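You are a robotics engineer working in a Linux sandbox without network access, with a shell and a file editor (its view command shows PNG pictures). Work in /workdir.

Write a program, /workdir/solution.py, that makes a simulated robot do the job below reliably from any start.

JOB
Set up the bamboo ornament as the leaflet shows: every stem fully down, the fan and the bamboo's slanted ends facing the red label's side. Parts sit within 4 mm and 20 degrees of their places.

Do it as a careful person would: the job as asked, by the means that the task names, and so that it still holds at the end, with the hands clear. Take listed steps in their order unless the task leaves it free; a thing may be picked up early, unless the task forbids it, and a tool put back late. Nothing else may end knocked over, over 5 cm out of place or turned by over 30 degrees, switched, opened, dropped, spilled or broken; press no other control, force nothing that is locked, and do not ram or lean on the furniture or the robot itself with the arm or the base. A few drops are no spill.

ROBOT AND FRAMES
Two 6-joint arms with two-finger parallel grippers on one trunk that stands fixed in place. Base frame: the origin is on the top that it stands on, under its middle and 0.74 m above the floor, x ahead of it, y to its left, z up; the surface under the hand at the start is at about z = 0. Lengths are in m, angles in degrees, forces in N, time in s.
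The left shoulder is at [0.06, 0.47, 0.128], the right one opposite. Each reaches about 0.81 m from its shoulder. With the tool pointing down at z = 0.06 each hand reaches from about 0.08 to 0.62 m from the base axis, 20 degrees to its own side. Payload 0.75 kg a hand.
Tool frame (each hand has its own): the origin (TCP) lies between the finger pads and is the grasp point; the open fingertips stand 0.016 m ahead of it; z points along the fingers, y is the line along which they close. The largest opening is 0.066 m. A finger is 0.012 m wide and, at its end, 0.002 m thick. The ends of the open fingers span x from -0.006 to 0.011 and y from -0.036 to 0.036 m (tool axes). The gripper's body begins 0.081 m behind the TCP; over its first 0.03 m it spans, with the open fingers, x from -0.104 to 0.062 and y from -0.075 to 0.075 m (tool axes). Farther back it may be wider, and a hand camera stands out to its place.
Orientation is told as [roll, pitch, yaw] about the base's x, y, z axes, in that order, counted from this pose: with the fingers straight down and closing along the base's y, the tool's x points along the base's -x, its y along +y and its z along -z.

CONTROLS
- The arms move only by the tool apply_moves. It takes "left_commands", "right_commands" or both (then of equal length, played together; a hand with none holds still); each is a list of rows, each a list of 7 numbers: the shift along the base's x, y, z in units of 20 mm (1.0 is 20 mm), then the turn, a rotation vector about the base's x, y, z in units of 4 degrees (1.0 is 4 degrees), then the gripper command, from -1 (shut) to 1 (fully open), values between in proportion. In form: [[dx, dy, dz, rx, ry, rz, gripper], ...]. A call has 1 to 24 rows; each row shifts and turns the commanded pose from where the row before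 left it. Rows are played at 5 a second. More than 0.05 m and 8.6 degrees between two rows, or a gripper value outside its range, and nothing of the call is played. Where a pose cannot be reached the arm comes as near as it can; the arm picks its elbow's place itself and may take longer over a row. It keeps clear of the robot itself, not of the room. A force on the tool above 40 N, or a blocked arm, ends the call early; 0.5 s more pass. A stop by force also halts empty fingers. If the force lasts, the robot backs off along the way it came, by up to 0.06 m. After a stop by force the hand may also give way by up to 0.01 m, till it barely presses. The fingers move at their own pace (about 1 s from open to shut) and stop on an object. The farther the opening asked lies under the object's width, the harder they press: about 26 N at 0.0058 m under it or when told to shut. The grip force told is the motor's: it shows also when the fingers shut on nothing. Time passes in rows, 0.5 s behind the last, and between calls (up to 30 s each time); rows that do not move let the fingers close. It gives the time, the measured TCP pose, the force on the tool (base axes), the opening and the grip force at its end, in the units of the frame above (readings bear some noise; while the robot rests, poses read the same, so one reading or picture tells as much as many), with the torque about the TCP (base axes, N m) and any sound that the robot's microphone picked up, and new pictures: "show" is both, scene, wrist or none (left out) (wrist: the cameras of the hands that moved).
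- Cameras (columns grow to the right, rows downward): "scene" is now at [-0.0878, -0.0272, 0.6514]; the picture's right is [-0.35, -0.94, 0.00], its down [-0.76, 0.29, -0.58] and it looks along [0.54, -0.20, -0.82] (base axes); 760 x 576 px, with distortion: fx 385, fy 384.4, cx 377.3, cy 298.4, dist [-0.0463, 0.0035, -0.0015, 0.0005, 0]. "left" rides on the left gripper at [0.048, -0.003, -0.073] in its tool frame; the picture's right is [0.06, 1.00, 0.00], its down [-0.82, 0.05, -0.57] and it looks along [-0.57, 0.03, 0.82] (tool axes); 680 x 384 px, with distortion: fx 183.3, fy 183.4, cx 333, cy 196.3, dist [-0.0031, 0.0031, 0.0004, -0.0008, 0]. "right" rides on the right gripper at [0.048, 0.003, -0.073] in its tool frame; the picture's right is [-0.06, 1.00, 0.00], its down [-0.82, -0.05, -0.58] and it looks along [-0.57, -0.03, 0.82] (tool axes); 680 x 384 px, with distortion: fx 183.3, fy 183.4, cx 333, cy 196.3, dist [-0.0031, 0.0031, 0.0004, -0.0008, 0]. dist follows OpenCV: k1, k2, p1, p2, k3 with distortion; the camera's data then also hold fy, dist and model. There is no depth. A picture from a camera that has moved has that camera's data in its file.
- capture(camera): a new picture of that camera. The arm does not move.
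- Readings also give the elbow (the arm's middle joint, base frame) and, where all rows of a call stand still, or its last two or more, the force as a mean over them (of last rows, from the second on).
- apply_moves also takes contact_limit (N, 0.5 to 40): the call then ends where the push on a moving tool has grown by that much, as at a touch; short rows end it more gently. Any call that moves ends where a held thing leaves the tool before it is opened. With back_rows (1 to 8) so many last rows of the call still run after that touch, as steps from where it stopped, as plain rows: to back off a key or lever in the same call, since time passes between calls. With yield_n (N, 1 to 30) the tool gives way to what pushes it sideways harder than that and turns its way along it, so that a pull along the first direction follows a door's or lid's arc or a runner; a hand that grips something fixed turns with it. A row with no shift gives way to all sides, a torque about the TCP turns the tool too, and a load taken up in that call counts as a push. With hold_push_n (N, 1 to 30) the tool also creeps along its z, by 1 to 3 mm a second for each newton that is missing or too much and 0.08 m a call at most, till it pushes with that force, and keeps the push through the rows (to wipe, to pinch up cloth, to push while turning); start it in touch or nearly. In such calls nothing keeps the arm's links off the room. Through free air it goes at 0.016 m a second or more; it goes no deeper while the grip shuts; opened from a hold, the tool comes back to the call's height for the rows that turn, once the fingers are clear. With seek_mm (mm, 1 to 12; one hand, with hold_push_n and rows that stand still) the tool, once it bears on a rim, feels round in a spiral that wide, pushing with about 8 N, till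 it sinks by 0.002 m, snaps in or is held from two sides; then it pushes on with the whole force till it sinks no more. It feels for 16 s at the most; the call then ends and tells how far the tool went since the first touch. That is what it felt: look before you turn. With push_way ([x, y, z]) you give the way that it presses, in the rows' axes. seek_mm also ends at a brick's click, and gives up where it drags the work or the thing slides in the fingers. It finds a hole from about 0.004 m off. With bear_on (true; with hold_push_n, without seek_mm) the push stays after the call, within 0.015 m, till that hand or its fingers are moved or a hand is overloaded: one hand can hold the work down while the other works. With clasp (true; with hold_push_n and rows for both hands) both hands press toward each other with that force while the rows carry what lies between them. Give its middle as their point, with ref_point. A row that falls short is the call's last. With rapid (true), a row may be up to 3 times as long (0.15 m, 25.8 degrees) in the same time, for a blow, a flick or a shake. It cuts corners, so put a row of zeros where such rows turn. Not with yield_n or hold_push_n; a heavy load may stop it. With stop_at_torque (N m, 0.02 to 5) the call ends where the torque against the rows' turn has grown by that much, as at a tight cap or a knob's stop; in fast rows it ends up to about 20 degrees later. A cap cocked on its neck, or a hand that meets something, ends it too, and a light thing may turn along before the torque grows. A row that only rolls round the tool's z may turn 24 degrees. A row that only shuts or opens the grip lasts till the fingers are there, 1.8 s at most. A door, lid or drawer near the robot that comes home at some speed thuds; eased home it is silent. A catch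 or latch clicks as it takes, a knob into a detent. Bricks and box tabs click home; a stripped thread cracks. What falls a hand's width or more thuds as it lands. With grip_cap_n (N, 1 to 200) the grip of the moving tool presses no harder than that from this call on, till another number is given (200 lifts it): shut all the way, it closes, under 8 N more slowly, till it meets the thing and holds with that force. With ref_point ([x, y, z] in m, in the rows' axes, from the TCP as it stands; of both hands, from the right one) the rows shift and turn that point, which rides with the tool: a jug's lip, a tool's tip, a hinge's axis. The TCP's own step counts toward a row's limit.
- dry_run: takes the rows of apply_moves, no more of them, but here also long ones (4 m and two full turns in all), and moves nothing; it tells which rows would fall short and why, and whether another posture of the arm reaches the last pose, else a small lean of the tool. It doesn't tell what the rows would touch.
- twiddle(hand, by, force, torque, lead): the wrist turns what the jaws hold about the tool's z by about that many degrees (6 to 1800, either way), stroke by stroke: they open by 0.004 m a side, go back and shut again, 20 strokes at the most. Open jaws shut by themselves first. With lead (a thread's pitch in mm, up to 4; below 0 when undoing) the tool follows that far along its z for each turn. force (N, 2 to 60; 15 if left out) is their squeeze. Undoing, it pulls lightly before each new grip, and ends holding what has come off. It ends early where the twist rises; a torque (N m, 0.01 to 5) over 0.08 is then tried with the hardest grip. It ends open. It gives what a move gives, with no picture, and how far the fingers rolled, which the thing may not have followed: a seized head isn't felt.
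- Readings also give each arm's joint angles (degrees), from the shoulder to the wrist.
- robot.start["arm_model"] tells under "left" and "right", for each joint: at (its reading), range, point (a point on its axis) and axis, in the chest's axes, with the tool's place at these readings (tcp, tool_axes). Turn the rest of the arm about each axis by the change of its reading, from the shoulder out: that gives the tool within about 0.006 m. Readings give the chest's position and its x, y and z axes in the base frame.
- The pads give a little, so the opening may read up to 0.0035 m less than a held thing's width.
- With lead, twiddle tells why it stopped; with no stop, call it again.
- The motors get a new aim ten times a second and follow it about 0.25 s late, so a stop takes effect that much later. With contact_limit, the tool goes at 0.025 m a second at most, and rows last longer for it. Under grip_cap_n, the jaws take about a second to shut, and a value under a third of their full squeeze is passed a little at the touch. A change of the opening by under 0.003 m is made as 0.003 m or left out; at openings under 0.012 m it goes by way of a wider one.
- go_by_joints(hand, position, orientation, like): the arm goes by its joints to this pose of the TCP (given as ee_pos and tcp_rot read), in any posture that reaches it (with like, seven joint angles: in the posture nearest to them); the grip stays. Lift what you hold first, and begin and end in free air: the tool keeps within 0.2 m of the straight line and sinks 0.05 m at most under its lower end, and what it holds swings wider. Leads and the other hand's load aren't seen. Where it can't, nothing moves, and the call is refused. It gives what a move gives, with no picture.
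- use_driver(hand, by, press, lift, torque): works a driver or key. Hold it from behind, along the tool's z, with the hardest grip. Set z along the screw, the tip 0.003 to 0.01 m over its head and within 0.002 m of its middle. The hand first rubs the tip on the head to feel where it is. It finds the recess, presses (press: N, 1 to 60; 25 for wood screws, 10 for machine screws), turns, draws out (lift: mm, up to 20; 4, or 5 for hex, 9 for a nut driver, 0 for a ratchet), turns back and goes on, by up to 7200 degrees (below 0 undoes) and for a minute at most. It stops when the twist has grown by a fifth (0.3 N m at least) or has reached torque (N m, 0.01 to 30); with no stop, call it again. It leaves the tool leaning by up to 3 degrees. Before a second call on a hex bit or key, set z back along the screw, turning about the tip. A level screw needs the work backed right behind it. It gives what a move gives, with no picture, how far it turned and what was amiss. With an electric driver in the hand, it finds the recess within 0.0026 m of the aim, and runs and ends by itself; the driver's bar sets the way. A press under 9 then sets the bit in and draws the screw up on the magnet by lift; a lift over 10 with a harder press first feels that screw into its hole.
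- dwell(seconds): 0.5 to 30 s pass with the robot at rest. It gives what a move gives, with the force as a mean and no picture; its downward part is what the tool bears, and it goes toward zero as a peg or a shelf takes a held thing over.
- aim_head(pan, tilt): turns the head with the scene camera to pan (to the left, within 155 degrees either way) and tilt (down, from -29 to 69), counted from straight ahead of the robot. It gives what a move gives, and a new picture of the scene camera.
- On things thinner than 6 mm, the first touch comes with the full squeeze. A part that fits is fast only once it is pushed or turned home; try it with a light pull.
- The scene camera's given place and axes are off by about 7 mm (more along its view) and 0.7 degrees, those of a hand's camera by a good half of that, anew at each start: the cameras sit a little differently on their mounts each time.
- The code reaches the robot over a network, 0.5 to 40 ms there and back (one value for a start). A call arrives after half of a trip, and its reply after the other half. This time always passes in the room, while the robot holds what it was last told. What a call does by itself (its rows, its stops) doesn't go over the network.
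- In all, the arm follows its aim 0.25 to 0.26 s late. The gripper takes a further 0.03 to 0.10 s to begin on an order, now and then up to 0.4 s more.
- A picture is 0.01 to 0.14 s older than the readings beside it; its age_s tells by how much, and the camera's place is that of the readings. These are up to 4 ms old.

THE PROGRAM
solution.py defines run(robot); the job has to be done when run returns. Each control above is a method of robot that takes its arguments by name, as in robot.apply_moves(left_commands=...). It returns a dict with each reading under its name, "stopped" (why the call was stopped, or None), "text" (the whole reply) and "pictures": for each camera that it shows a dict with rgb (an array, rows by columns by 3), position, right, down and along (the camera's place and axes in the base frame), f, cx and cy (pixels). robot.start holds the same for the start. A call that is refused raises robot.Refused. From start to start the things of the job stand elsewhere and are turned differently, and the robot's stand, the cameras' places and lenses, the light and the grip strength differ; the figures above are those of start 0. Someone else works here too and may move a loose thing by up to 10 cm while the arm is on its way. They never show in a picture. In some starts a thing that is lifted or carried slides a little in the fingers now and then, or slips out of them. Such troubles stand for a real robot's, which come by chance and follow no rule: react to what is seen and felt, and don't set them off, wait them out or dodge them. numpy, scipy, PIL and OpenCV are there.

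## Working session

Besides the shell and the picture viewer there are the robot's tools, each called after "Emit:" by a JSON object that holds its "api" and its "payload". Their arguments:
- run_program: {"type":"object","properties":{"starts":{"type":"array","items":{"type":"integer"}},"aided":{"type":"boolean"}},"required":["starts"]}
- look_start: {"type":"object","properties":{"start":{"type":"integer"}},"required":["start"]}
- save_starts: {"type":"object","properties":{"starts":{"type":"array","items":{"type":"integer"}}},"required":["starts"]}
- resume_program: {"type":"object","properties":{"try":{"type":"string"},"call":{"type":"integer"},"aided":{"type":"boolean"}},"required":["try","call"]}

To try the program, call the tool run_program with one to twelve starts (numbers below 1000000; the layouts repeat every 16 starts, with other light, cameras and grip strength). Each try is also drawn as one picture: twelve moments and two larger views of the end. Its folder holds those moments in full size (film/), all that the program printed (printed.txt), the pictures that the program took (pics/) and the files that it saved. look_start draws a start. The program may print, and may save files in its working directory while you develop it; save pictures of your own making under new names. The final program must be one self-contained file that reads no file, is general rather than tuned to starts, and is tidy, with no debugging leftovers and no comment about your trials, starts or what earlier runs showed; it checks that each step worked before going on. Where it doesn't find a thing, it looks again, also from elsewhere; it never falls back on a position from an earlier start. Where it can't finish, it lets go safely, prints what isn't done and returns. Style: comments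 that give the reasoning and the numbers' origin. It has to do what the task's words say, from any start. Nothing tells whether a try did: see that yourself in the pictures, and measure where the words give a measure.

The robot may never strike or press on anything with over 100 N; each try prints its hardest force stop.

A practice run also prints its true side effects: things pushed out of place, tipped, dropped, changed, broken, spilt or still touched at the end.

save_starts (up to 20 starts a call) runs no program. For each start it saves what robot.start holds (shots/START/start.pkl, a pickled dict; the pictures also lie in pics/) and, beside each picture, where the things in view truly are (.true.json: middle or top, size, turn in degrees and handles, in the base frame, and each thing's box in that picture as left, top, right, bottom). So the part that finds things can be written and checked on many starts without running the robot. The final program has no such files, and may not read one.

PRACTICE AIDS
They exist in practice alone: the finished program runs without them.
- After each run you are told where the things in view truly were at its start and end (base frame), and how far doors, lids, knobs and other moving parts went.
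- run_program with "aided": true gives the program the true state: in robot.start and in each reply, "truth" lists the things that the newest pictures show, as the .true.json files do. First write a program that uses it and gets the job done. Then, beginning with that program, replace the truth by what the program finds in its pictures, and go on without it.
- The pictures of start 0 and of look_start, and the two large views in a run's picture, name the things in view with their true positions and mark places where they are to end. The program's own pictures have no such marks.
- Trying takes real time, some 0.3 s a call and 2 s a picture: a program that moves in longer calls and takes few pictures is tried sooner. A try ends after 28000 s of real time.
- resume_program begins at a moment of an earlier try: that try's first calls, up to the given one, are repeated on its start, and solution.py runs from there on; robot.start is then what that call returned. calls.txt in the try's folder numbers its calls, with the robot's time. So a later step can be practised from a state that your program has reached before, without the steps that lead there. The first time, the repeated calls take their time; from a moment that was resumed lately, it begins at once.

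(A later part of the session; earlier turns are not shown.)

```bash
cd /workdir && cat src/i_job.py
```

```text
# ---------------------------------------------------------------- the job

CELLS = grid(np.arange(0.05, 0.62, 0.04), np.arange(-0.6, 0.2, 0.04), [0.03])  # the table, in spots
CLOSE, FAR = (0.11, 0.22), (0.2, 0.42)  # distances to look from


class Job:
    def __init__(self, robot):
        self.scene = Scene()
        self.arms = [Arm(robot, side, self.scene) for side in ("right", "left")]
        self.arms[0].other, self.arms[1].other = self.arms[::-1]
        self.attempt = {}  # {arm: tool pose} of the grasp or the placing that is under way

    @property
    def held(self):
        return self.arms[0].load or self.arms[1].load

    # ------------------------------------------------------------ looking

    def look_at(self, points, distances, earlier=(), weights=None, without=None, arms=None, merit=None):
        """Takes the view of some points that adds most to earlier ones. Gives None if there is
        none. An arm that holds a part stays where it is; an idle one gets out of the way."""
        weights = np.ones(len(points)) if weights is None else weights
        choices = []
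        for arm in arms or [arm for arm in self.arms if not arm.load]:
            q, cameras, gain = offers(arm, points, weights, distances, earlier,
                                      self.scene.things(without), bool(arm.other.load))
            gain *= (merit(q, cameras) if merit else 1) / (1 + 0.2 * norm((q - arm.q) * arm.LEVERS))
            choices += [(gain[n], arm, q[n]) for n in np.argsort(-gain)[:4] if gain[n] > 0]
        for _, arm, q in sorted(choices, key=lambda choice: -choice[0]):
            try:
                if not arm.other.load:
                    arm.make_room()
                return arm.travel(q, picture=True)
            except NoWay:
                continue
        return None

    def survey(self):
        """Looks the table over with both hand cameras. Most views also show the base's holes,
        from postures as different as can be, and so tell how each arm's readings are off."""
        scene, views, sightings = self.scene, [], []
        for arm, wanted in zip(self.arms, (9, 6)):
            def merit(q, cameras):
                been = [view.reading[0] for view in views if view.arm is arm]
                novelty = np.minimum(cdist(q, been).min(1), 1.6) if been else 1
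                if scene.base is None:
                    return novelty
                mouths = carry(scene.base, HOLE_MOUTHS)
                seen, directions = showing(arm.lens, arm.lens.open_area(arm.camera, arm.width),
                                           cameras, mouths, 0.27)
                return novelty * (0.1 + seen.min(1) * (directions[:, 0, 2] > 0.6))

            for _ in range(2 * wanted + 4):
                if sum(sighting[0].arm is arm for sighting in sightings) >= wanted:
                    break
                points, weights = CELLS, np.ones(len(CELLS))
                if scene.base is not None:
                    points = np.vstack([CELLS, carry(scene.base, HOLE_MOUTHS)])
                    weights = np.r_[weights, [len(CELLS) / len(HOLES) / 2] * len(HOLES)]
                view = self.look_at(points, FAR, views, weights, arms=[arm], merit=merit)
                if view:
                    views.append(view)
                    holes = find_holes(view)
                    if holes:
                        sightings.append((view, *holes))
                        scene.base, _ = calibrate(self.arms, sightings)
        for view in views:
            view.place()
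        sightings = [(view, *holes) for view in views if (holes := find_holes(view))]
        if any(sum(sighting[0].arm is arm for sighting in sightings) < 3 for arm in self.arms):
            raise Trouble("the base was not found")
        _, misfits = calibrate(self.arms, sightings)
        limit = max(1.1, np.median(misfits))
        scene.base, _ = calibrate(self.arms, [s for s, misfit in zip(sightings, misfits) if misfit <= limit])
        for arm in self.arms:
            balance(arm.lens, [view for view in views if view.arm is arm], scene.base)
        for view in views:
            view.place()
        scene.leaflet = find_leaflet(views, scene)
        self.take_stock(views)

    def take_stock(self, views):
        """Finds the lost parts in these views, and takes more of them till all are sure: close
        ones of what is doubtful, others from wherever the table has been seen least and, since
        the fan hardly shows edge on, from new sides of the stands."""
        scene = self.scene
        # A bamboo may pass for a shorter one, and any green for needles: hence this order.
        wanted = sorted((part for part in scene.parts if part.lost),
                        key=lambda part: (part.kind is PINE, -part.kind.length))
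        hints = {part: part.place for part in wanted}
        for rounds_left in range(5, -1, -1):
            doubtful = []
            for part in (part for part in wanted if part.lost):
                fit = find_part(part.kind, hints[part], views, scene)
                if fit and fit.merit > part.kind.plain * np.interp(rounds_left, [0, 4], [0.62, 0.8]):
                    part.put(fit.frame)
                elif fit and fit.merit > 0.3:
                    hints[part] = fit.frame
                    doubtful.append(axis_points(part.kind, fit.frame))
            find_stands(views, scene)
            scene.mind_the_lost()
            if not (rounds_left and scene.sought):
                break
            stands = [carry(stand.frame, stand.half * grid([-0.6, 0.6], [-0.6, 0.6], [5]))
                      for stand in scene.stands.values() if len(doubtful) < len(scene.sought) or rounds_left < 4]
            for points, distances in [(points, CLOSE) for points in doubtful * 2 + stands] + [(CELLS, FAR)]:
                view = self.look_at(points, distances, views)
                views += [view] if view else []
        # Now that it is known what hides what, all can be measured better.
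        for part in (part for part in wanted if not part.lost):
            fit = fit_standing(part.kind, part.frame, views, scene, scene.things(part))
            if borne_out(fit):
                part.put(fit.frame)

    def search(self):
        """Something is not where it was. Looks the table over anew, most of all around the last
        places of what is missing, and gives up all that the new views speak against."""
        scene, views = self.scene, []
        scene.unseen = []
        self.withdraw()
        for arm in self.arms:
            arm.set_opening(WIDEST)
        scene.mind_the_lost()
        weights = 0.2 + sum(np.exp(-(norm(CELLS - part.place[:3, 3]) / 0.13) ** 2)
                            for part in scene.parts if part.lost and part.place is not None)
        for _ in range(5):
            view = self.look_at(CELLS, (0.16, 0.34), views, weights * np.ones(len(CELLS)))
            views += [view] if view else []
        track_base(views, scene)
        for part in scene.standing():
            part.lost = absent(part, self.fit(part, part_guess(part.kind, part.frame, 2, 2, 8), views), views, scene)
        for half, stand in list(scene.stands.items()):
            del scene.stands[half]
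            guess = level_guess(stand.frame @ along(Z, -STAND_TOP / 2 * MM), 2, 2)
            if not belied(Fitter(STANDS[half], guess, views, scene.things()).locate(scene.rng)):
                scene.stands[half] = stand
        self.take_stock(views)

    def fit(self, part, guess, views, by_colour=False):
        scene = self.scene
        return Fitter(part.kind.look, guess, views, scene.things(part), scene.looks(part)).locate(scene.rng, by_colour)

    def verify(self, parts, views):
        """Measures parts in their holes. More views are taken of one that seems to be amiss."""
        scene = self.scene
        track_base(views, scene)
        for part in parts:
            hole, points = scene.hole_of(part), axis_points(part.kind, part.frame)
            guess = Guess(part.frame, part.frame, (0.7, 0.7, 4), (2, 2, 12 if part.kind.faces else 0))
            for more in (True, True, False):
                nearest = best_views(views, points, 4)
                fit = self.fit(part, guess, nearest)
                if borne_out(fit):
                    part.put(fit.frame)
                if not more or borne_out(fit) and scene.done(hole):
                    break
                view = self.look_at(points, CLOSE, views, without=part)
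                if view:
                    views.append(view)
                    track_base([view], scene)
            part.lost = absent(part, fit, nearest, scene)

    def inspect(self):
        """Goes over the whole ornament from several sides: a later part may have upset an earlier."""
        parts, views = [part for part in self.scene.parts if self.scene.hole_of(part) is not None], []
        points = np.vstack([part.point([45, part.kind.length - 15]) for part in parts])
        for _ in range(4):
            view = self.look_at(points + 25 * MM * Z, (0.15, 0.26), views)
            views += [view] if view else []
        self.verify(parts, views)

    # ------------------------------------------------------------ handling

    def pick(self, arm, part, way, azimuth):
        """Takes a part up, or out of the other hand."""
        scene, kind, giver = self.scene, part.kind, part.holder
        grasp, width = GRASPS[kind].tools[way, azimuth], GRASPS[kind].width[way]
        self.attempt = {arm: part.frame @ grasp}
        if not giver:
            arm.make_room()
        arm.get_clear()
        arm.set_opening(width + 2 * SPARE if giver else
                        best_opening(arm, part.frame @ grasp, width, scene.obstacles(part, LOW_TABLE)))
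        views = [arm.travel(posture(backed_off(part.frame @ grasp), arm.shoulder)[0], picture=True)]
        if giver:
            if not borne_out(self.measure(part, views + [giver.look()])):
                raise Trouble(f"the {kind.name} is not seen between the hands")
        else:
            fit = self.fit(part, part_guess(kind, part.frame, 2, 2, 6), views)
            if borne_out(fit):
                part.put(fit.frame)
            elif absent(part, fit, views, scene):
                part.lost = True
                raise Trouble(f"the {kind.name} is not where it was")
        tool = part.frame @ grasp
        arm.settle(backed_off(tool), (4, 3, 12))
        arm.glide(backed_off(tool, 0.4))
        arm.glide(tool)
        arm.settle(tool, (2.5, 2, 2.5))
        opening = arm.opening
        arm.set_opening(0)
        if not arm.grips(width):
            self.let_go(arm, opening)
            if not giver:
                part.lost = True
            raise Trouble(f"the fingers did not close on the {kind.name}")
        out = way_out(part)
        part.pass_to(arm)
        # The fingers have centred it.
        part.grip[1, 3] -= carry(part.grip, GRASPS[kind].height[way] * MM * Z[None])[0, 1]
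        if giver:
            self.let_go(giver, giver.width + 2 * SPARE)
        else:
            arm.lift(out)
            self.measure(part, [arm.look()])

    def let_go(self, arm, opening, picture=False):
        arm.set_opening(opening)
        if arm.load:
            arm.load.pass_to(None)
        return arm.glide(backed_off(arm.tool), picture)

    def measure(self, part, views, swing=3):
        """Finds out how a held part sits in the fingers, and gives that Fit. A pose far from the
        expected one has to fit clearly better to be believed."""
        fit = self.fit(part, grip_guess(part, 1, swing), views)
        for _ in range(3 * (fit.merit < part.kind.plain)):
            far = self.fit(part, grip_guess(part, 3, 20), views, by_colour=True)
            fit = max(fit, far._replace(merit=far.merit - 0.12), key=lambda fit: fit.merit)
        if borne_out(fit):
            part.put(fit.frame)
        return fit

    def sight(self, part, spot, watching=False):
        """Measures a held part against the base, with its own hand's camera and with the other
        one. That looks at a spot from the side; it goes there first unless it is `watching` it."""
        scene, arm, base, grip = self.scene, part.holder, self.scene.base, part.grip
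        # It should see the foot now, the stem and the head over the spot, and some of the base.
        points = np.vstack([part.point([3]), spot + np.outer([4, 13, 26, 42, 12 + part.kind.heart], Z * MM),
                            carry(base, HOLE_MOUTHS + 4 * MM * Z)])
        weights = np.r_[1, 3, 3, 1.5, 1, 1.5, [0.25] * len(HOLES)]

        def crosswise(_, cameras):
            return 1 - 0.6 * (unit(cameras[:, :3, 3] - spot) @ swing_way(part)) ** 2

        views = [arm.look(), arm.other.look()] if watching else [arm.look()]
        for stays in (watching, False, False):
            view = None if stays else self.look_at(points, CLOSE, views, weights, merit=crosswise)
            views += [view] if view else []
            track_base(views, scene)
            if np.abs(carry(scene.base, HOLE_MOUTHS) - carry(base, HOLE_MOUTHS)).max() > 10 * MM:
                raise Trouble("the base has been moved")
            # Views that do not show the swing would only spoil what is known of it.
            fit = self.measure(part, views, 3 if any(swing_shows(part, view, scene.things()) for view in views) else 0.5)
            if borne_out(fit):
                break
        # Bamboo mirrors the pale base; its faint outline will do if it is just where it should be.
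        if belied(fit) or norm(fit.frame[:3, 3] - part.frame[:3, 3]) > 3 * MM:
            raise Unseen(f"the {part.kind.name} is not seen in the fingers")
        if norm(part.grip[:3, 3] - grip[:3, 3]) > 12 * MM:
            raise Trouble(f"the {part.kind.name} has shifted in the fingers")

    def lower(self, part, mouth, aside):
        """Lowers a part into a hole in short steps, steering its foot to a point `aside` from
        the middle. The joints give about a millimetre for a newton, so a foot that lands on the
        rim shows as steps that fall short while the force grows."""
        arm, aim, inside, owed, idle_force, mark = part.holder, mouth + aside, False, 0, -np.inf, -2.8 * MM
        for _ in range(24):
            foot = part.point(0)
            height = foot[2] - mouth[2]
            if height < LET_GO - (HOLE_DEPTH - 2) * MM:
                return
            if height < -3 * MM and not inside:
                aim, inside = foot, True  # the hole has shown where it truly is
            miss = (aim - foot) * [1, 1, 0]
            if norm(miss) < (0.8 if inside else 0.5) * MM or -3 * MM < height < 1 * MM:
                miss[:] = 0  # on the rim, a sideways move would drag the base along
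            down = 3.5 * MM if -5 * MM < height < 9 * MM else 5.5 * MM
            arm.nudge(0.8 * miss - down * Z)
            short = down - (foot[2] - part.point(0)[2])
            owed = owed + short if short > 0.4 * down else 0
            if height > 3 * MM:
                idle_force = max(idle_force, arm.force[2])  # the joints' friction
            if owed > (10 if height > 8 * MM else 6) * MM or owed > 2 * MM and arm.force[2] > idle_force + 3:
                # Eased, a foot that has only caught on its chamfer slips in; then it is worth going on.
                arm.nudge(0.6 * owed * Z)
                if part.point(0)[2] - mouth[2] > mark:
                    return
                mark, owed = part.point(0)[2] - mouth[2] - 1 * MM, 0

    def insert(self, part, hole, turned):
        scene, arm = self.scene, part.holder

        def mouth():
            return carry(scene.base, HOLE_MOUTHS)[hole]

        def tool_at(height):
            return scene.seat(hole) @ turn(Z, turned) @ along(Z, height) @ inverse(part.grip)

        self.attempt = {arm: tool_at(LET_GO)}
        arm.make_room()
        arm.other.set_opening(WIDEST)
        # Held from the side, it swings along its own camera's line of sight, and the bamboos may
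        # hide its hole from the other camera. So that one first gets to see it high above them.
        if tool_at(0)[2, 2] > -0.8 and hole > ORDER.index(MIDDLE):
            with suppress(NoWay):
                arm.travel(posture(arm.clear_of(tool_at(HOVER), 0.12), arm.shoulder)[0])
                self.sight(part, part.point(0))
            arm.make_room()
        # It arrives well clear of its neighbours, as it is not yet known just how it is held.
        arm.travel(posture(arm.clear_of(tool_at(HOVER), 10 * MM), arm.shoulder)[0])
        arm.ahead = [tool_at(HOVER), tool_at(LET_GO), backed_off(tool_at(LET_GO))]
        self.sight(part, mouth())
        arm.settle(tool_at(HOVER + 10 * MM), (3, 3, 3))
        arm.glide(tool_at(HOVER))
        self.sight(part, mouth(), watching=True)
        # A hole takes a foot that is up to 1.8 mm off. If it does not, other views are tried, and
        # then points all round.
        for peck in range(7):
            self.lower(part, mouth(), turn(Z, peck * 90 * DEG)[:3, 0] * (1.8 * MM if peck > 2 else 0))
            self.sight(part, mouth(), watching=peck != 1)
            height = part.point(0)[2] - HOLE_FLOOR * MM
            if height < (HOLE_DEPTH - 9) * MM:
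                break
            arm.lift((HOVER - height) * Z)
            arm.settle(tool_at(HOVER), (3, 3, 4))
        else:
            raise Trouble(f"the {part.kind.name} did not go into its hole")
        view = self.let_go(arm, best_opening(arm, arm.tool, arm.width + 2 * MM, scene.obstacles()), picture=True)
        arm.ahead = []
        part.put(scene.seat(hole) @ turn(Z, heading(part.frame) - heading(scene.base)))
        self.verify([part], [view, arm.other.look()])

    def hand_over(self, plan):
        part, giver = plan.part, plan.part.holder
        frame, way, azimuth = plan.meeting()
        giver.make_room()
        giver.travel(posture(frame @ inverse(part.grip), giver.shoulder)[0])
        self.pick(giver.other, part, way, azimuth)

    def put_down(self, part):
        """Lays a held part on the table. It may roll, so it has to be looked for afterwards."""
        arm, tool = part.holder, resting_place(part)
        arm.make_room()
        arm.travel(posture(shift(HOVER * Z) @ tool, arm.shoulder)[0])
        arm.glide(tool)
        self.let_go(arm, min(arm.width + 2 * SPARE, WIDEST))
        part.lost = True

    # ------------------------------------------------------------ the whole of it

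    def advance(self, hole, whim):
        """Takes the next step toward filling a hole."""
        scene, kind, self.attempt = self.scene, ORDER[hole], {}
        if self.held and self.held.kind is not kind:
            self.put_down(self.held)
        parts = [part for part in scene.parts if part.kind is kind
                 and not (scene.hole_of(part) is not None and scene.done(scene.hole_of(part)))]
        if not self.held and (scene.unsure or all(part.lost for part in parts)):
            self.search()
            return
        if self.held:
            plan = Plan(self.arms, self.held, hole, whim)
        else:
            parts = [part for part in parts if part is scene.part_in(hole)] or parts
            plans = [Plan(self.arms, part, hole, whim) for part in parts if not part.lost]
            (cost, arm, way, azimuth), plan = min(((plan.first_grasp(), plan) for plan in plans),
                                                  key=lambda entry: entry[0][0])
            if not np.isfinite(cost):
                # Either the room kept for a lost part bars the way, or this one is misjudged.
                plan.part.lost, scene.sought = not any(part.lost for part in scene.parts), []
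                raise Trouble(f"no way was found to take the {kind.name}")
            self.pick(arm, plan.part, way, azimuth)
        cost, turned = plan.seating()
        if np.isfinite(cost):
            self.insert(plan.part, hole, turned)
        else:
            self.hand_over(plan)

    def recover(self, trouble, regrasp):
        """Takes note of a part that has left the fingers, and draws a held one out of the base.
        It is laid down if it is to be grasped anew, or if it is not known how it is held."""
        print("Trying again:", trouble)
        for arm, tool in self.attempt.items():
            arm.shunned.append(posture(tool, arm.shoulder)[0])
        for arm in self.arms:
            arm.ahead, part = [], arm.load
            if part:
                arm.call("dwell", seconds=1)  # emptied fingers take that long to shut
            if part and arm.emptied():
                part.pass_to(None)
                part.lost = True
            elif part:
                foot = carry(inverse(self.scene.base), part.point([0]))[0]
                below = HOLE_FLOOR * MM + HOVER - foot[2]
                if np.abs(foot[:2]).max() < BASE_HALF * MM and below > 0:
                    arm.lift(below * Z)
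                if regrasp or isinstance(trouble, Unseen):
                    self.put_down(part)

    def fill(self, hole):
        troubles = 0
        for arm in self.arms:
            arm.shunned = []
        for _ in range(16):
            if self.scene.done(hole):
                return
            try:
                self.advance(hole, whim=min(0.7 * troubles, 3))
            except Trouble as trouble:
                troubles += 1
                try:
                    self.recover(trouble, regrasp=troubles % 3 == 0)
                except Trouble as further:
                    print("Still in trouble:", further)
        if not self.scene.done(hole):
            raise Trouble(f"the {ORDER[hole].name} could not be set")

    def missing(self):
        return [hole for hole in range(len(HOLES)) if not self.scene.done(hole)]

    def build(self):
        self.survey()
        for _ in range(3):
            for hole in self.missing():
                self.fill(hole)
            self.inspect()
            if not self.missing():
                return

    def withdraw(self):
        for arm in self.arms:
            arm.make_room()

    def leave(self):
        """Lets go of what is still held, and takes both hands away."""
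        for _ in range(3):
            with suppress(Trouble):
                if self.held:
                    self.put_down(self.held)
        for arm in self.arms:
            if arm.load:
                arm.touch_down()
                self.let_go(arm, min(arm.width + 2 * SPARE, WIDEST))
        self.withdraw()


def run(robot):
    job = Job(robot)
    for stage in job.build, job.leave:
        try:
            stage()
        except Trouble as trouble:
            print("Giving up:", trouble)
    missing = [ORDER[hole].name for hole in job.missing()]
    print("Not in place: " + ", ".join(missing) if missing else "The ornament is set up.")
```

```bash
cd /workdir && cat sv.py t65.py && python t65.py 017_start57 93 97 105 459 && cat src/g_find.py
```

```text
from lib import *
D,sc,arms,V=load2(sys.argv[1]); ns=list(map(int,sys.argv[2:]))
mont([(255*(V[n].rgb[...,::-1]/255.)**.8).astype(np.uint8) for n in ns],'v/a.png',3 if len(ns)>4 else 2,1,[f'{n} {V[n].arm.side} t{V[n].t}' for n in ns])
from lib import *
r=sys.argv[1]; D,sc,arms,V=load2(r); ims=[];lab=[]
for n in map(int,sys.argv[2:]):
    f,vs=fit_views(D,V,n); k=kind_of(f['name']); set_state(sc,max(vs,key=lambda v:v.n).state)
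    me=min((p for p in sc.parts if p.kind is k),key=lambda p:norm(p.place[:3,3]-f['guess'][:3,3]) if p.place is not None else 9)
    for v in vs:
        ims.append(crop(v,k.look,[f['frame']],380,sc.things(me))); lab.append('fit%d v%d %s d%.2f'%(n,v.n,v.arm.side,norm(v.eye-f['frame'][:3,3])))
mont(ims,'v/a.png',4,1,lab)
# ---------------------------------------------------------------- finding things by their colours

def bits_at(view, frames, points):
    """The view's colour bits (poses, points) where it shows these points of a thing."""
    seen_from = (inverse(view.camera) @ frames).astype(np.float32)
    x, y, z = (seen_from[:, i, :3] @ points.T + seen_from[:, i, 3:] for i in range(3))
    z = np.maximum(z, np.float32(1e-3))
    (fx, fy), (cx, cy), (width, height) = (
        v.tolist() for v in (view.lens.focal, view.lens.centre + 0.5, view.lens.size))
    return view.bits.ravel()[np.clip(y / z * fy + cy, 0, height - 1).astype(np.int32) * width
                             + np.clip(x / z * fx + cx, 0, width - 1).astype(np.int32)]


def agreement(look, frames, views, shown=None):
    """How well the views' colours bear out a thing at each of these poses: near 1 if each of its
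    sections is seen in its colours, 0 if nothing is known, below 0 if they speak against it.
    Near views count most. `shown` may tell for each view which patches nothing else hides."""
    count, points = len(look.points), np.vstack([look.points, look.around])
    right, wrong = np.zeros((2, len(frames), count), np.float32)
    filled, empty = np.zeros((2, len(frames), len(look.around)), np.float32)
    for n, view in enumerate(views):
        bits = bits_at(view, frames, points)
        bits, around = bits[:, :count], bits[:, count:]
        eyes = carry(inverse(frames), view.eye[None])[:, 0].astype(np.float32)
        distance = norm(eyes - look.points.mean(0))[:, None]
        trust = np.minimum(1, 0.22 / distance) ** 2
        facing = np.maximum(eyes @ look.areas.T - (look.points * look.areas).sum(1), 0) * (trust / distance)
        if shown is not None:
            facing *= shown[n]
        hit = bits & look.good > 0
        right += facing * hit
        wrong += facing * ((bits > 0) & ~hit & (bits & look.idle == 0))
        filled += trust * (around & look.colour > 0)
        empty += trust * ((around > 0) & (around & look.colour == 0))
    shares = (look.sections[:, None] == np.unique(look.sections)).astype(np.float32)
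    shares /= norm(look.areas) @ shares
    right, wrong = right @ shares, wrong @ shares
    score = ((right - wrong) / (right + wrong + 0.04)).mean(1)
    if len(look.around):
        # A point beside the thing may lie before or behind it in most views, but not in all.
        score -= 0.7 * np.clip((filled - 2 * empty) / (filled + empty + 0.1), 0, 1).mean(1)
    return score


class Guess:
    """What is expected of a pose before looking: a frame, and by how much (one sigma) it may be
    shifted along and turned about the axes of a pivot."""

    def __init__(self, frame, pivot, millimetres, degrees):
        self.frame, self.pivot = frame, pivot
        self.spread = np.r_[np.broadcast_to(millimetres, 3) * MM, np.broadcast_to(degrees, 3) * DEG]

    def frames(self, steps):
        """The poses that lie so many sigmas off."""
        return trued(self.pivot @ twist(steps * self.spread) @ inverse(self.pivot) @ self.frame)


def level_guess(frame, millimetres, degrees):
    return Guess(frame, frame, (millimetres, millimetres, 0), (0, 0, degrees))


def evolve(score, crowd, vary, rounds=12, size=150):
    """The best of a crowd that is thinned out and varied again and again, ever less."""
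    scores = score(crowd)
    for scale, kept in zip(np.geomspace(1, 0.06, rounds), np.geomspace(size / 5, 4, rounds)):
        best = np.argsort(-scores)[:int(kept)]
        young = vary(crowd[np.resize(best, size)], scale)
        crowd, scores = np.concatenate([crowd[best], young]), np.r_[scores[best], score(young)]
    return crowd[scores.argmax()]


def search_near(look, guess, views, rng, solids):
    """The pose near a guess that the colours bear out best, as steps of that guess."""
    shown = [view.sees(carry(guess.frame, look.points), solids) for view in views]

    def score(steps):
        return agreement(look, guess.frames(steps), views, shown) - 0.004 * (steps ** 2).sum(1)

    def vary(steps, scale):
        return steps + scale * rng.normal(0, 0.8, steps.shape) * (rng.random(steps.shape) < 0.6)

    return evolve(score, rng.normal(0, 1, (400, 6)) * np.linspace(0, 1.3, 400)[:, None], vary)


def search_level(look, views, places, yaws, rng):
    """The best pose on the table for a thing at or near one of the places (x, y), and its score."""
    def score(poses):
        return agreement(look, level_pose(*poses.T), views)

    def vary(poses, scale):
        return poses + scale * rng.normal(0, [10 * MM, 10 * MM, 8 * DEG], poses.shape)

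    best = evolve(score, np.c_[places, yaws], vary)
    return level_pose(*best), score(best[None])[0]


# The space over the table in which parts are looked for, a point every centimetre.
SPACE = (grid(np.arange(-40, 680, 10), np.arange(-660, 260, 10), np.r_[8:160:12]) * MM).astype(np.float32)


def likely_places(colour, views, others):
    """Points of SPACE, 2 cm apart, that most views show in this colour, the likeliest first."""
    right, wrong, hits = np.zeros((3, len(SPACE)), np.float32)
    for view in views:
        # Widened, as a thin thing would fall between the points.
        wide = cv2.dilate(view.bits & colour, np.ones((5, 5), np.uint8)) | view.bits & OPEN
        wide[[0, -1]] = wide[:, [0, -1]] = 0
        bits = lookup(wide, view.pixels(SPACE))
        hit, trust = bits & colour > 0, np.minimum(1, 0.22 / norm(SPACE - view.eye)) ** 2
        right, wrong, hits = right + trust * hit, wrong + trust * (bits == OPEN), hits + hit
    support = (right - 0.6 * wrong) / (right + wrong + 0.6) * (hits > 1)
    best = np.argsort(-support)[:8000]
    points = SPACE[best[support[best] > 0.1]]
    points, places = points[gaps(points, 0.0, others) > 5 * MM], []
    while len(points) and len(places) < 400:
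        places.append(points[0])
        points = points[norm(points - points[0]) > 18 * MM]
    return np.array(places).reshape(-1, 3)


def search_part(kind, views, places, others, base, rng):
    """The likeliest pose of a part whose colour is at one of the places, and its score."""
    hull = np.vstack([piece.points[::3] for piece in kind.look.pieces])
    core = along(Z, np.linspace(36, kind.length - 10, 6) * MM)[:, :3, 3]

    def rest(frames):
        """How far each is over what it could rest on (a top, a hole's floor), in mm."""
        lowest = carry(frames, hull)[..., 2].min(1) / MM
        on_base = np.abs(carry(inverse(base), frames[:, :3, 3])[:, :2]).max(1) < BASE_HALF * MM
        upright = frames[:, 2, 2] > 0.94
        return lowest - np.where(on_base, np.where(upright, HOLE_FLOOR, RIM_TOP), upright * STAND_FLOOR / 2)

    def score(frames):
        # It may also lean on something, so being off the ground costs only so much.
        adrift = np.maximum(np.minimum(rest(frames), 25), -rest(frames))
        overlap = np.maximum(4 * MM - gaps(carry(frames, core), 0.0, others).min(1), 0) / MM
        return agreement(kind.look, frames, views) - 0.015 * np.maximum(adrift - 3, 0) - 0.05 * overlap

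    def vary(frames, scale):
        # About the heart or about the foot, as either may be known better than the other.
        pivots = along(Z, rng.choice([0, kind.heart], len(frames)) * MM)
        steps = rng.normal(0, [5 * MM] * 2 + [8 * MM] + [10 * DEG] * 2 + [50 * DEG], (len(frames), 6))
        return frames @ pivots @ twist(scale * steps * (rng.random(steps.shape) < 0.5)) @ inverse(pivots)

    # It stands, or else it lies on its side or leans on something. The kale can stand on its head.
    found = []
    for tilts, count in ((0,), 600), ((45, 80, 85, 90, 180 if kind is KALE else 90), 1200):
        hearts = places[(rng.random(count) ** 2 * len(places)).astype(int)] + rng.normal(0, 4 * MM, (count, 3))
        frames = (shift(hearts) @ turn(Z, rng.uniform(0, 2 * np.pi, count))
                  @ turn(X, rng.choice(tilts, count) * DEG)
                  @ turn(Z, rng.uniform(0, 2 * np.pi, count)) @ along(Z, -kind.heart * MM))
        frames[::2, 2, 3] -= rest(frames[::2]) * MM
        found.append(evolve(score, frames, vary, rounds=13))
    return found, score(np.array(found))


# ---------------------------------------------------------------- measuring things by their outlines

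def outline(look, frame, view):
    """Points on a thing's outlines in a view, with a row for each: its place in the thing's
    frame, the outward direction in the picture, and its piece's roughness, colours and tint."""
    seen_from = inverse(view.camera) @ frame
    eye, rows, polygons = inverse(seen_from)[:3, 3], [np.zeros((0, 11))], []
    for piece in look.pieces:
        points = carry(seen_from, piece.points)
        pixels, shown = view.lens.pixels(points), points[:, 2] > 8 * MM
        if piece.normals is not None:
            shown &= (unit(eye - piece.points) * piece.normals).sum(1) > 0.12
            second = np.flatnonzero(shown & np.roll(shown, -1))
            first = (second + 1) % len(points)
        else:
            first = np.flatnonzero(shown)
            if len(first) > 2:
                first = first[cv2.convexHull(pixels[first].astype(np.float32), returnPoints=False)[:, 0]]
            second = np.roll(first, -1)
        if len(first) < 3:
            continue
        sides = pixels[second] - pixels[first]
        outward = unit(sides)[:, ::-1] * [1, -1]
        # A point every 2.5 pixels, as the middle of the piece is seen; 90 points at the most.
        pixel = norm(points.mean(0)) / view.lens.focal[0]
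        ends = np.r_[0, np.cumsum(np.minimum(
            norm(sides), norm(piece.points[second] - piece.points[first]) / pixel))]
        count = int(np.clip(ends[-1] / 2.5, 4, 90))
        at = np.interp((np.arange(count) + 0.5) * ends[-1] / count, ends, np.arange(len(ends)))
        side, share = at.astype(int), at[:, None] % 1
        hull = len(polygons) if piece.normals is None else -1
        rows.append(np.c_[piece.points[first[side]] * (1 - share) + piece.points[second[side]] * share,
                          outward[side], piece.colours[first[side]] & piece.colours[second[side]],
                          np.tile([piece.rough, *piece.tint, hull], (count, 1))])
        if hull >= 0:
            polygons.append((pixels[first], outward, piece.rough / pixel))
    rows = np.vstack(rows)
    pixels = view.lens.pixels(carry(seen_from, rows[:, :3]))
    keep = lookup(view.bits, pixels) > 0
    for n, (corners, outward, rough) in enumerate(polygons):
        inside = (pixels @ outward.T - (corners * outward).sum(1)).max(1) < 0.5 + rough
        keep &= ~inside | (rows[:, 10] == n) | (rows[:, 10] < 0)
    rows = rows[keep]
    return rows[:, :3], rows[:, 3:5], rows[:, 6], rows[:, 5].astype(np.uint16), rows[:, 7:10]


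ACROSS = np.arange(-15, 15.1, 0.5)  # pixels across an outline at which its edge is looked for


def edge_profiles(view, line, outward, colours, tint):
    """Along the line through each point of an outline: how sharply the picture changes, and how
    much that looks like the edge of this thing. Its colours help but are not a must, since a
    glossy skin mirrors its surroundings where it is seen at a slant."""
    sideways = (0.7 * outward[:, None, ::-1] * [1, -1]).astype(np.float32)
    rgb = sum(cv2.remap(view.rgb, line + n * sideways, None, cv2.INTER_LINEAR).astype(np.float32)
              for n in (-1, 0, 1)) / 3
    bits = lookup(view.bits, line)
    step = np.roll(rgb, 2, 1) - np.roll(rgb, -2, 1)
    change = np.where(colours[:, None], norm(step), np.maximum((step * tint[:, None]).sum(2), 0))
    own = bits & colours[:, None] > 0
    inside = sum(np.roll(own, n, 1) * 1.0 for n in (2, 3, 5)) / 3
    outside = sum(np.roll(own, -n, 1) * 1.0 for n in (3, 4, 6)) / 3
    contrast = change / (40 + np.minimum(np.roll(rgb, 3, 1), np.roll(rgb, -3, 1)).mean(2))
    likeness = np.tanh(1.5 * contrast) * np.where(colours[:, None], (0.3 + 0.8 * inside) * (1 - 0.75 * outside), 1)
    likeness *= ((change >= np.roll(change, 1, 1)) & (change > np.roll(change, -1, 1))
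                 & (np.roll(bits, 2, 1) > 0) & (np.roll(bits, -2, 1) > 0) & (np.abs(ACROSS) < 12.5))
    return change, likeness


Fit = namedtuple("Fit", "frame steps count merit")
# Merit tells how well an outline lies on edges: over 0.6 for a true fit, mostly under 0.45 for a false one.
FOUND = 0.5


class Fitter:
    """Fits a thing's outline to the edges in some views, near a guess. Solids may hide it.
    Edges that `known` things (look, frame) account for count for little: the rim of a hole is
    easily taken for the foot that hangs before it. Each view as a whole may be off by `wobble`."""

    Edges = namedtuple("Edges", "slopes magnify noise worth change likeness")

    def __init__(self, look, guess, views, solids, known=(), wobble=0.5 * MM):
        self.look, self.guess, self.views, self.solids, self.wobble = look, guess, views, solids, wobble
        self.explained = [view.edges_of(known) for view in views]

    def edges(self, steps):
        """A row for each outline point that shows at a pose. Its slopes tell how far it moves
        outward, in pixels, with each of the steps and with each view's wobble."""
        frames = self.guess.frames(steps + np.vstack([np.zeros(6), 0.01 * np.eye(6)]))
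        blocks = []
        for n, view in enumerate(self.views):
            traits = outline(self.look, frames[0], view)
            free = view.sees(carry(frames[0], traits[0]), self.solids) if len(traits[0]) else []
            if not np.any(free):
                continue
            points, outward, rough, colours, tint = (trait[free] for trait in traits)
            places = carry(frames, points)
            pixels = view.pixels(places)
            magnify = norm(view.pixels(places[0] + MM * unit(np.cross(
                places[0] - view.eye, outward[:, ::-1] * [1, -1] @ view.camera[:3, :2].T))) - pixels[0]) / MM
            slopes = np.zeros((len(points), 6 + 2 * len(self.views)))
            slopes[:, :6] = ((pixels[1:] - pixels[0]) * outward).sum(2).T / 0.01
            slopes[:, 6 + 2 * n:8 + 2 * n] = outward * self.wobble * magnify[:, None]
            line = (pixels[0][:, None] + outward[:, None] * ACROSS[:, None]).astype(np.float32)
            change, likeness = edge_profiles(view, line, outward, colours, tint)
            # Neighbouring points err alike, the more so on a ragged head: each counts for a share only.
            worth = np.where(rough < MM, 1 / 3, 1 / 12)
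            blocks.append((slopes, magnify, np.hypot(0.35, rough * magnify), worth, change,
                           likeness * (1 - 0.85 * lookup(self.explained[n], line))))
        return self.Edges(*map(np.concatenate, zip(*blocks))) if blocks else None

    @staticmethod
    def rewards(edges, width):
        """What each point gains by lying at each place on its line, if it may be off by `width`."""
        near = np.zeros(edges.likeness.shape)
        for n in range(-9, 10):
            near = np.maximum(near, np.roll(edges.likeness, n, 1) * np.exp(-0.5 * (n / 2 / width[:, None]) ** 2))
        return np.log1p(near / 0.25)

    def leap(self, steps, rng):
        """The best pose within the lines' reach, as far as the outline moves in proportion."""
        edges = self.edges(steps)
        if edges is None:
            return steps
        table = self.rewards(edges, np.hypot(edges.noise + 0.4, self.wobble * edges.magnify))
        slopes, starts = edges.slopes[:, :6], np.arange(len(table)) * len(ACROSS)

        def score(crowd):
            at = np.clip(2 * ((crowd - steps) @ slopes.T - ACROSS[0]) + 0.5, 0, len(ACROSS) - 1).astype(np.intp)
            return table.ravel()[starts + at] @ edges.worth - 0.5 * (crowd ** 2).sum(1)

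        def vary(crowd, scale):
            # By about as many pixels in every direction, unless the guess is narrower than that.
            spread = np.linalg.inv(np.eye(6) + slopes.T @ slopes / len(slopes) / (2.5 * scale) ** 2)
            return crowd + rng.normal(0, 1, crowd.shape) * rng.random((len(crowd), 1)) @ np.linalg.cholesky(spread).T

        return evolve(score, vary(np.tile(steps, (1500, 1)), 3), vary, size=300)

    def refine(self, steps=np.zeros(6), slack=1.2 * MM):
        """The fit nearest to a pose, which may be off by `slack`."""
        state = np.r_[steps, np.zeros(2 * len(self.views))]
        for reach in np.geomspace(slack, 0.3 * MM, 3):
            edges = self.edges(state[:6])
            if edges is None:
                return Fit(self.guess.frames(state[:6]), state[:6], 0, 0)
            rows, expected = np.arange(len(edges.noise)), edges.slopes[:, 6:] @ state[6:]
            width = np.hypot(edges.noise + 0.4, reach * edges.magnify)
            peak = (edges.likeness * np.exp(-0.5 * ((ACROSS - expected[:, None]) / width[:, None]) ** 2)).argmax(1)
            before, top, after = (edges.change[rows, np.clip(peak + n, 0, len(ACROSS) - 1)] for n in (-1, 0, 1))
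            found = ACROSS[peak] + 0.25 * np.clip((after - before) / (2 * top - before - after + 1e-6), -1, 1)
            slopes, offsets = edges.slopes / edges.noise[:, None], (found - expected) / edges.noise
            move, likeness = np.zeros(len(state)), edges.likeness[rows, peak]
            for tolerance in (width / edges.noise, (width / edges.noise + 1.5) / 2, 1.5):
                left = offsets - slopes @ move
                weight = edges.worth * np.minimum(1, 2 * likeness) / (1 + (left / tolerance) ** 2) ** 1.5
                normal = slopes.T * weight @ slopes + np.eye(len(state))
                move = np.linalg.solve(normal, slopes.T @ (weight * offsets) - state)
            state = state + move
        reward = np.log1p(likeness * np.exp(-0.5 * (left / 1.5) ** 2) / 0.25).mean()
        return Fit(self.guess.frames(state[:6]), state[:6], len(rows), reward - 0.006 * state @ state)

    def locate(self, rng, by_colour=False):
        """The best fit anywhere near the guess. A loose guess is first narrowed down by colour."""
        starts = [np.zeros(6)]
        if by_colour:
            starts.append(search_near(self.look, self.guess, self.views, rng, self.solids))
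        best = max((self.refine(self.leap(steps, rng)) for steps in starts), key=lambda fit: fit.merit)
        for _ in range(2):
            best = max(best, self.refine(self.leap(best.steps, rng)), key=lambda fit: fit.merit)
        return best


def part_guess(kind, frame, millimetres, degrees, turning):
    return Guess(frame, frame @ along(Z, kind.heart * MM), millimetres,
                 (degrees, degrees, turning if kind.faces else 0))


def best_views(views, points, count):
    """Those that have most of the points in the picture, and are nearest."""
    worth = np.array([view.covers(points).mean() / norm(view.eye - points.mean(0)) for view in views])
    return [views[n] for n in np.argsort(-worth)[:count] if worth[n] > 0]


def axis_points(kind, frame):
    return carry(frame, along(Z, np.linspace(25, kind.length, 5) * MM)[:, :3, 3])


def fit_standing(kind, frame, views, scene, others):
    """Fits a part near a frame. Few views leave its lean unsure, so standing plumb on the table
    or in a hole is tried as well, and taken unless it fits clearly worse."""
    views = best_views(views, axis_points(kind, frame), 5)
    fit = Fitter(kind.look, part_guess(kind, frame, 5, 7, 30), views, others).locate(scene.rng, by_colour=True)
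    if fit.frame[2, 2] > 0.9:
        heart = carry(fit.frame, kind.heart * MM * Z[None])[0]
        floor = min((0, STAND_FLOOR, HOLE_FLOOR), key=lambda z: abs(z - fit.frame[2, 3] / MM))
        plumb = level_pose(*heart[:2], heading(fit.frame)) @ along(Z, floor * MM)
        other = Fitter(kind.look, part_guess(kind, plumb, (3, 3, 2), 1, 15), views, others).locate(scene.rng)
        if other.merit > fit.merit - 0.04:
            return other
    return fit


def find_part(kind, hint, views, scene):
    """Looks for a part at a hinted frame, if any, then anywhere among the things found so far. A
    candidate found by colour has to be borne out by its outline. Gives the best Fit, or None."""
    others = scene.things()
    fits = [] if hint is None else [fit_standing(kind, hint, views, scene, others)]
    rest = [view.without(scene.standing()) for view in views]
    places = likely_places(kind.colour, rest, others + FIXED)
    for _ in range(4):
        if not len(places) or any(fit.merit > 0.8 * kind.plain and fit.count > 40 for fit in fits):
            break
        near = norm(places - places[0]) < 0.13
        frames, scores = search_part(kind, rest, places[near][:30], others + FIXED, scene.base, scene.rng)
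        for frame, score in zip(frames, scores):
            if score > max(0, scores.max() - 0.15):
                fits.append(fit_standing(kind, frame, views, scene, others))
        places = places[~near]
    return max((fit for fit in fits if fit.count > 40), key=lambda fit: fit.merit, default=None)


def find_block(look, views, middle, reach, scene, solids):
    """Looks for the base or a stand within reach of a point. Gives a Fit."""
    rng = scene.rng
    frame, _ = search_level(look, views, middle[:2] + rng.uniform(-reach, reach, (2500, 2)),
                            rng.uniform(-np.pi, np.pi, 2500), rng)
    views = best_views(views, carry(frame, look.points[::5]), 5)
    return Fitter(look, level_guess(frame, 5, 5), views, solids).locate(rng)


def find_stands(views, scene):
    """Looks for a stand under each upright part that is in none yet."""
    for part in scene.standing():
        foot = part.point([0]) * [1, 1, 0]
        if part.upright and gaps(foot, 0.0, scene.things(part))[0] > 0:
            fits = {half: find_block(look, views, foot[0], 60 * MM, scene, scene.things())
                    for half, look in STANDS.items()}
            (x, y), fit = max(fits.items(), key=lambda item: item[1].merit)
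            stand = Solid(fit.frame, (-x, x), (-y, y), (0, STAND_TOP))
            if fit.merit > FOUND and stand.distance(foot + 10 * MM * Z)[0] < -5 * MM:
                scene.stands[x, y] = stand


def find_leaflet(views, scene):
    """It leans at the table's far side and faces the robot."""
    rng = scene.rng
    frame, score = search_level(LEAFLET_LOOK, views, rng.uniform([0.3, -0.5], [0.65, 0.2], (3000, 2)),
                                rng.uniform(-130, -50, 3000) * DEG, rng)
    return frame if score > 0.3 else None


def borne_out(fit):
    return fit.merit > FOUND and fit.count > 30


def belied(fit):
    return fit.merit < 0.42 and fit.count > 40


def absent(part, fit, views, scene):
    """Whether both a fit near its place and the colours there speak against a part."""
    look, solids = part.kind.look, scene.things(part)
    shown = [view.sees(carry(part.frame, look.points), solids) for view in views]
    return belied(fit) and agreement(look, part.frame[None], views, shown)[0] < 0.1


def track_base(views, scene):
    """Follows the base if it has been nudged or moved, and then corrects each view's camera by
    it, so that what is measured in them is true to the base's holes."""
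    hiding = scene.things(base=False) + [solid for part in scene.parts if part.holder
                                         for solid in part.kind.solids(part.frame)]
    fit = Fitter(BASE_LOOK, level_guess(scene.base, 2, 1), views, hiding).refine(slack=4 * MM)
    if fit.count > 60 and fit.merit < 0.75:  # the base's outline is plainer than any part's
        other = find_block(BASE_LOOK, views, scene.base[:3, 3], 0.13, scene, hiding)
        if borne_out(other) and other.merit > fit.merit + 0.15:
            fit = other
    if borne_out(fit):
        scene.move_base(fit.frame)
    for view in views:
        seen = Fitter(BASE_LOOK, Guess(scene.base, view.camera, 0.8, 0.25), [view], hiding, wobble=0).refine()
        if borne_out(seen):
            view.camera = scene.base @ inverse(seen.frame) @ view.camera
    return borne_out(fit)


def swing_way(part):
    """The direction in which a held part's foot moves if it swings about the line between the pads."""
    return unit(np.cross(part.holder.tool[:3, 1], part.frame[:3, 2]))


def swing_shows(part, view, solids):
    """Whether a view has a held part's lower stem in sight, and from across the way it can swing."""
    stem = part.point([4, 17, 30])
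    return (view.covers(stem) & view.sees(stem, solids) & (np.abs(unit(stem - view.eye) @ swing_way(part)) < 0.8)).any()


def grip_guess(part, scale, swing):
    """A held part may have slid along the pads, and swung by so many degrees."""
    axis, across = part.frame[:3, 2], swing_way(part)
    pivot = pose(np.c_[across, np.cross(axis, across), axis],
                 part.point((part.holder.tool[:3, 3] - part.point(0)) @ axis / MM))
    return Guess(part.frame, pivot, (min(0.7 * swing, 7.5), 1.4 * scale, 3 * scale),
                 (1.6 * scale, swing, 6 * scale if part.kind.faces else 0))
```

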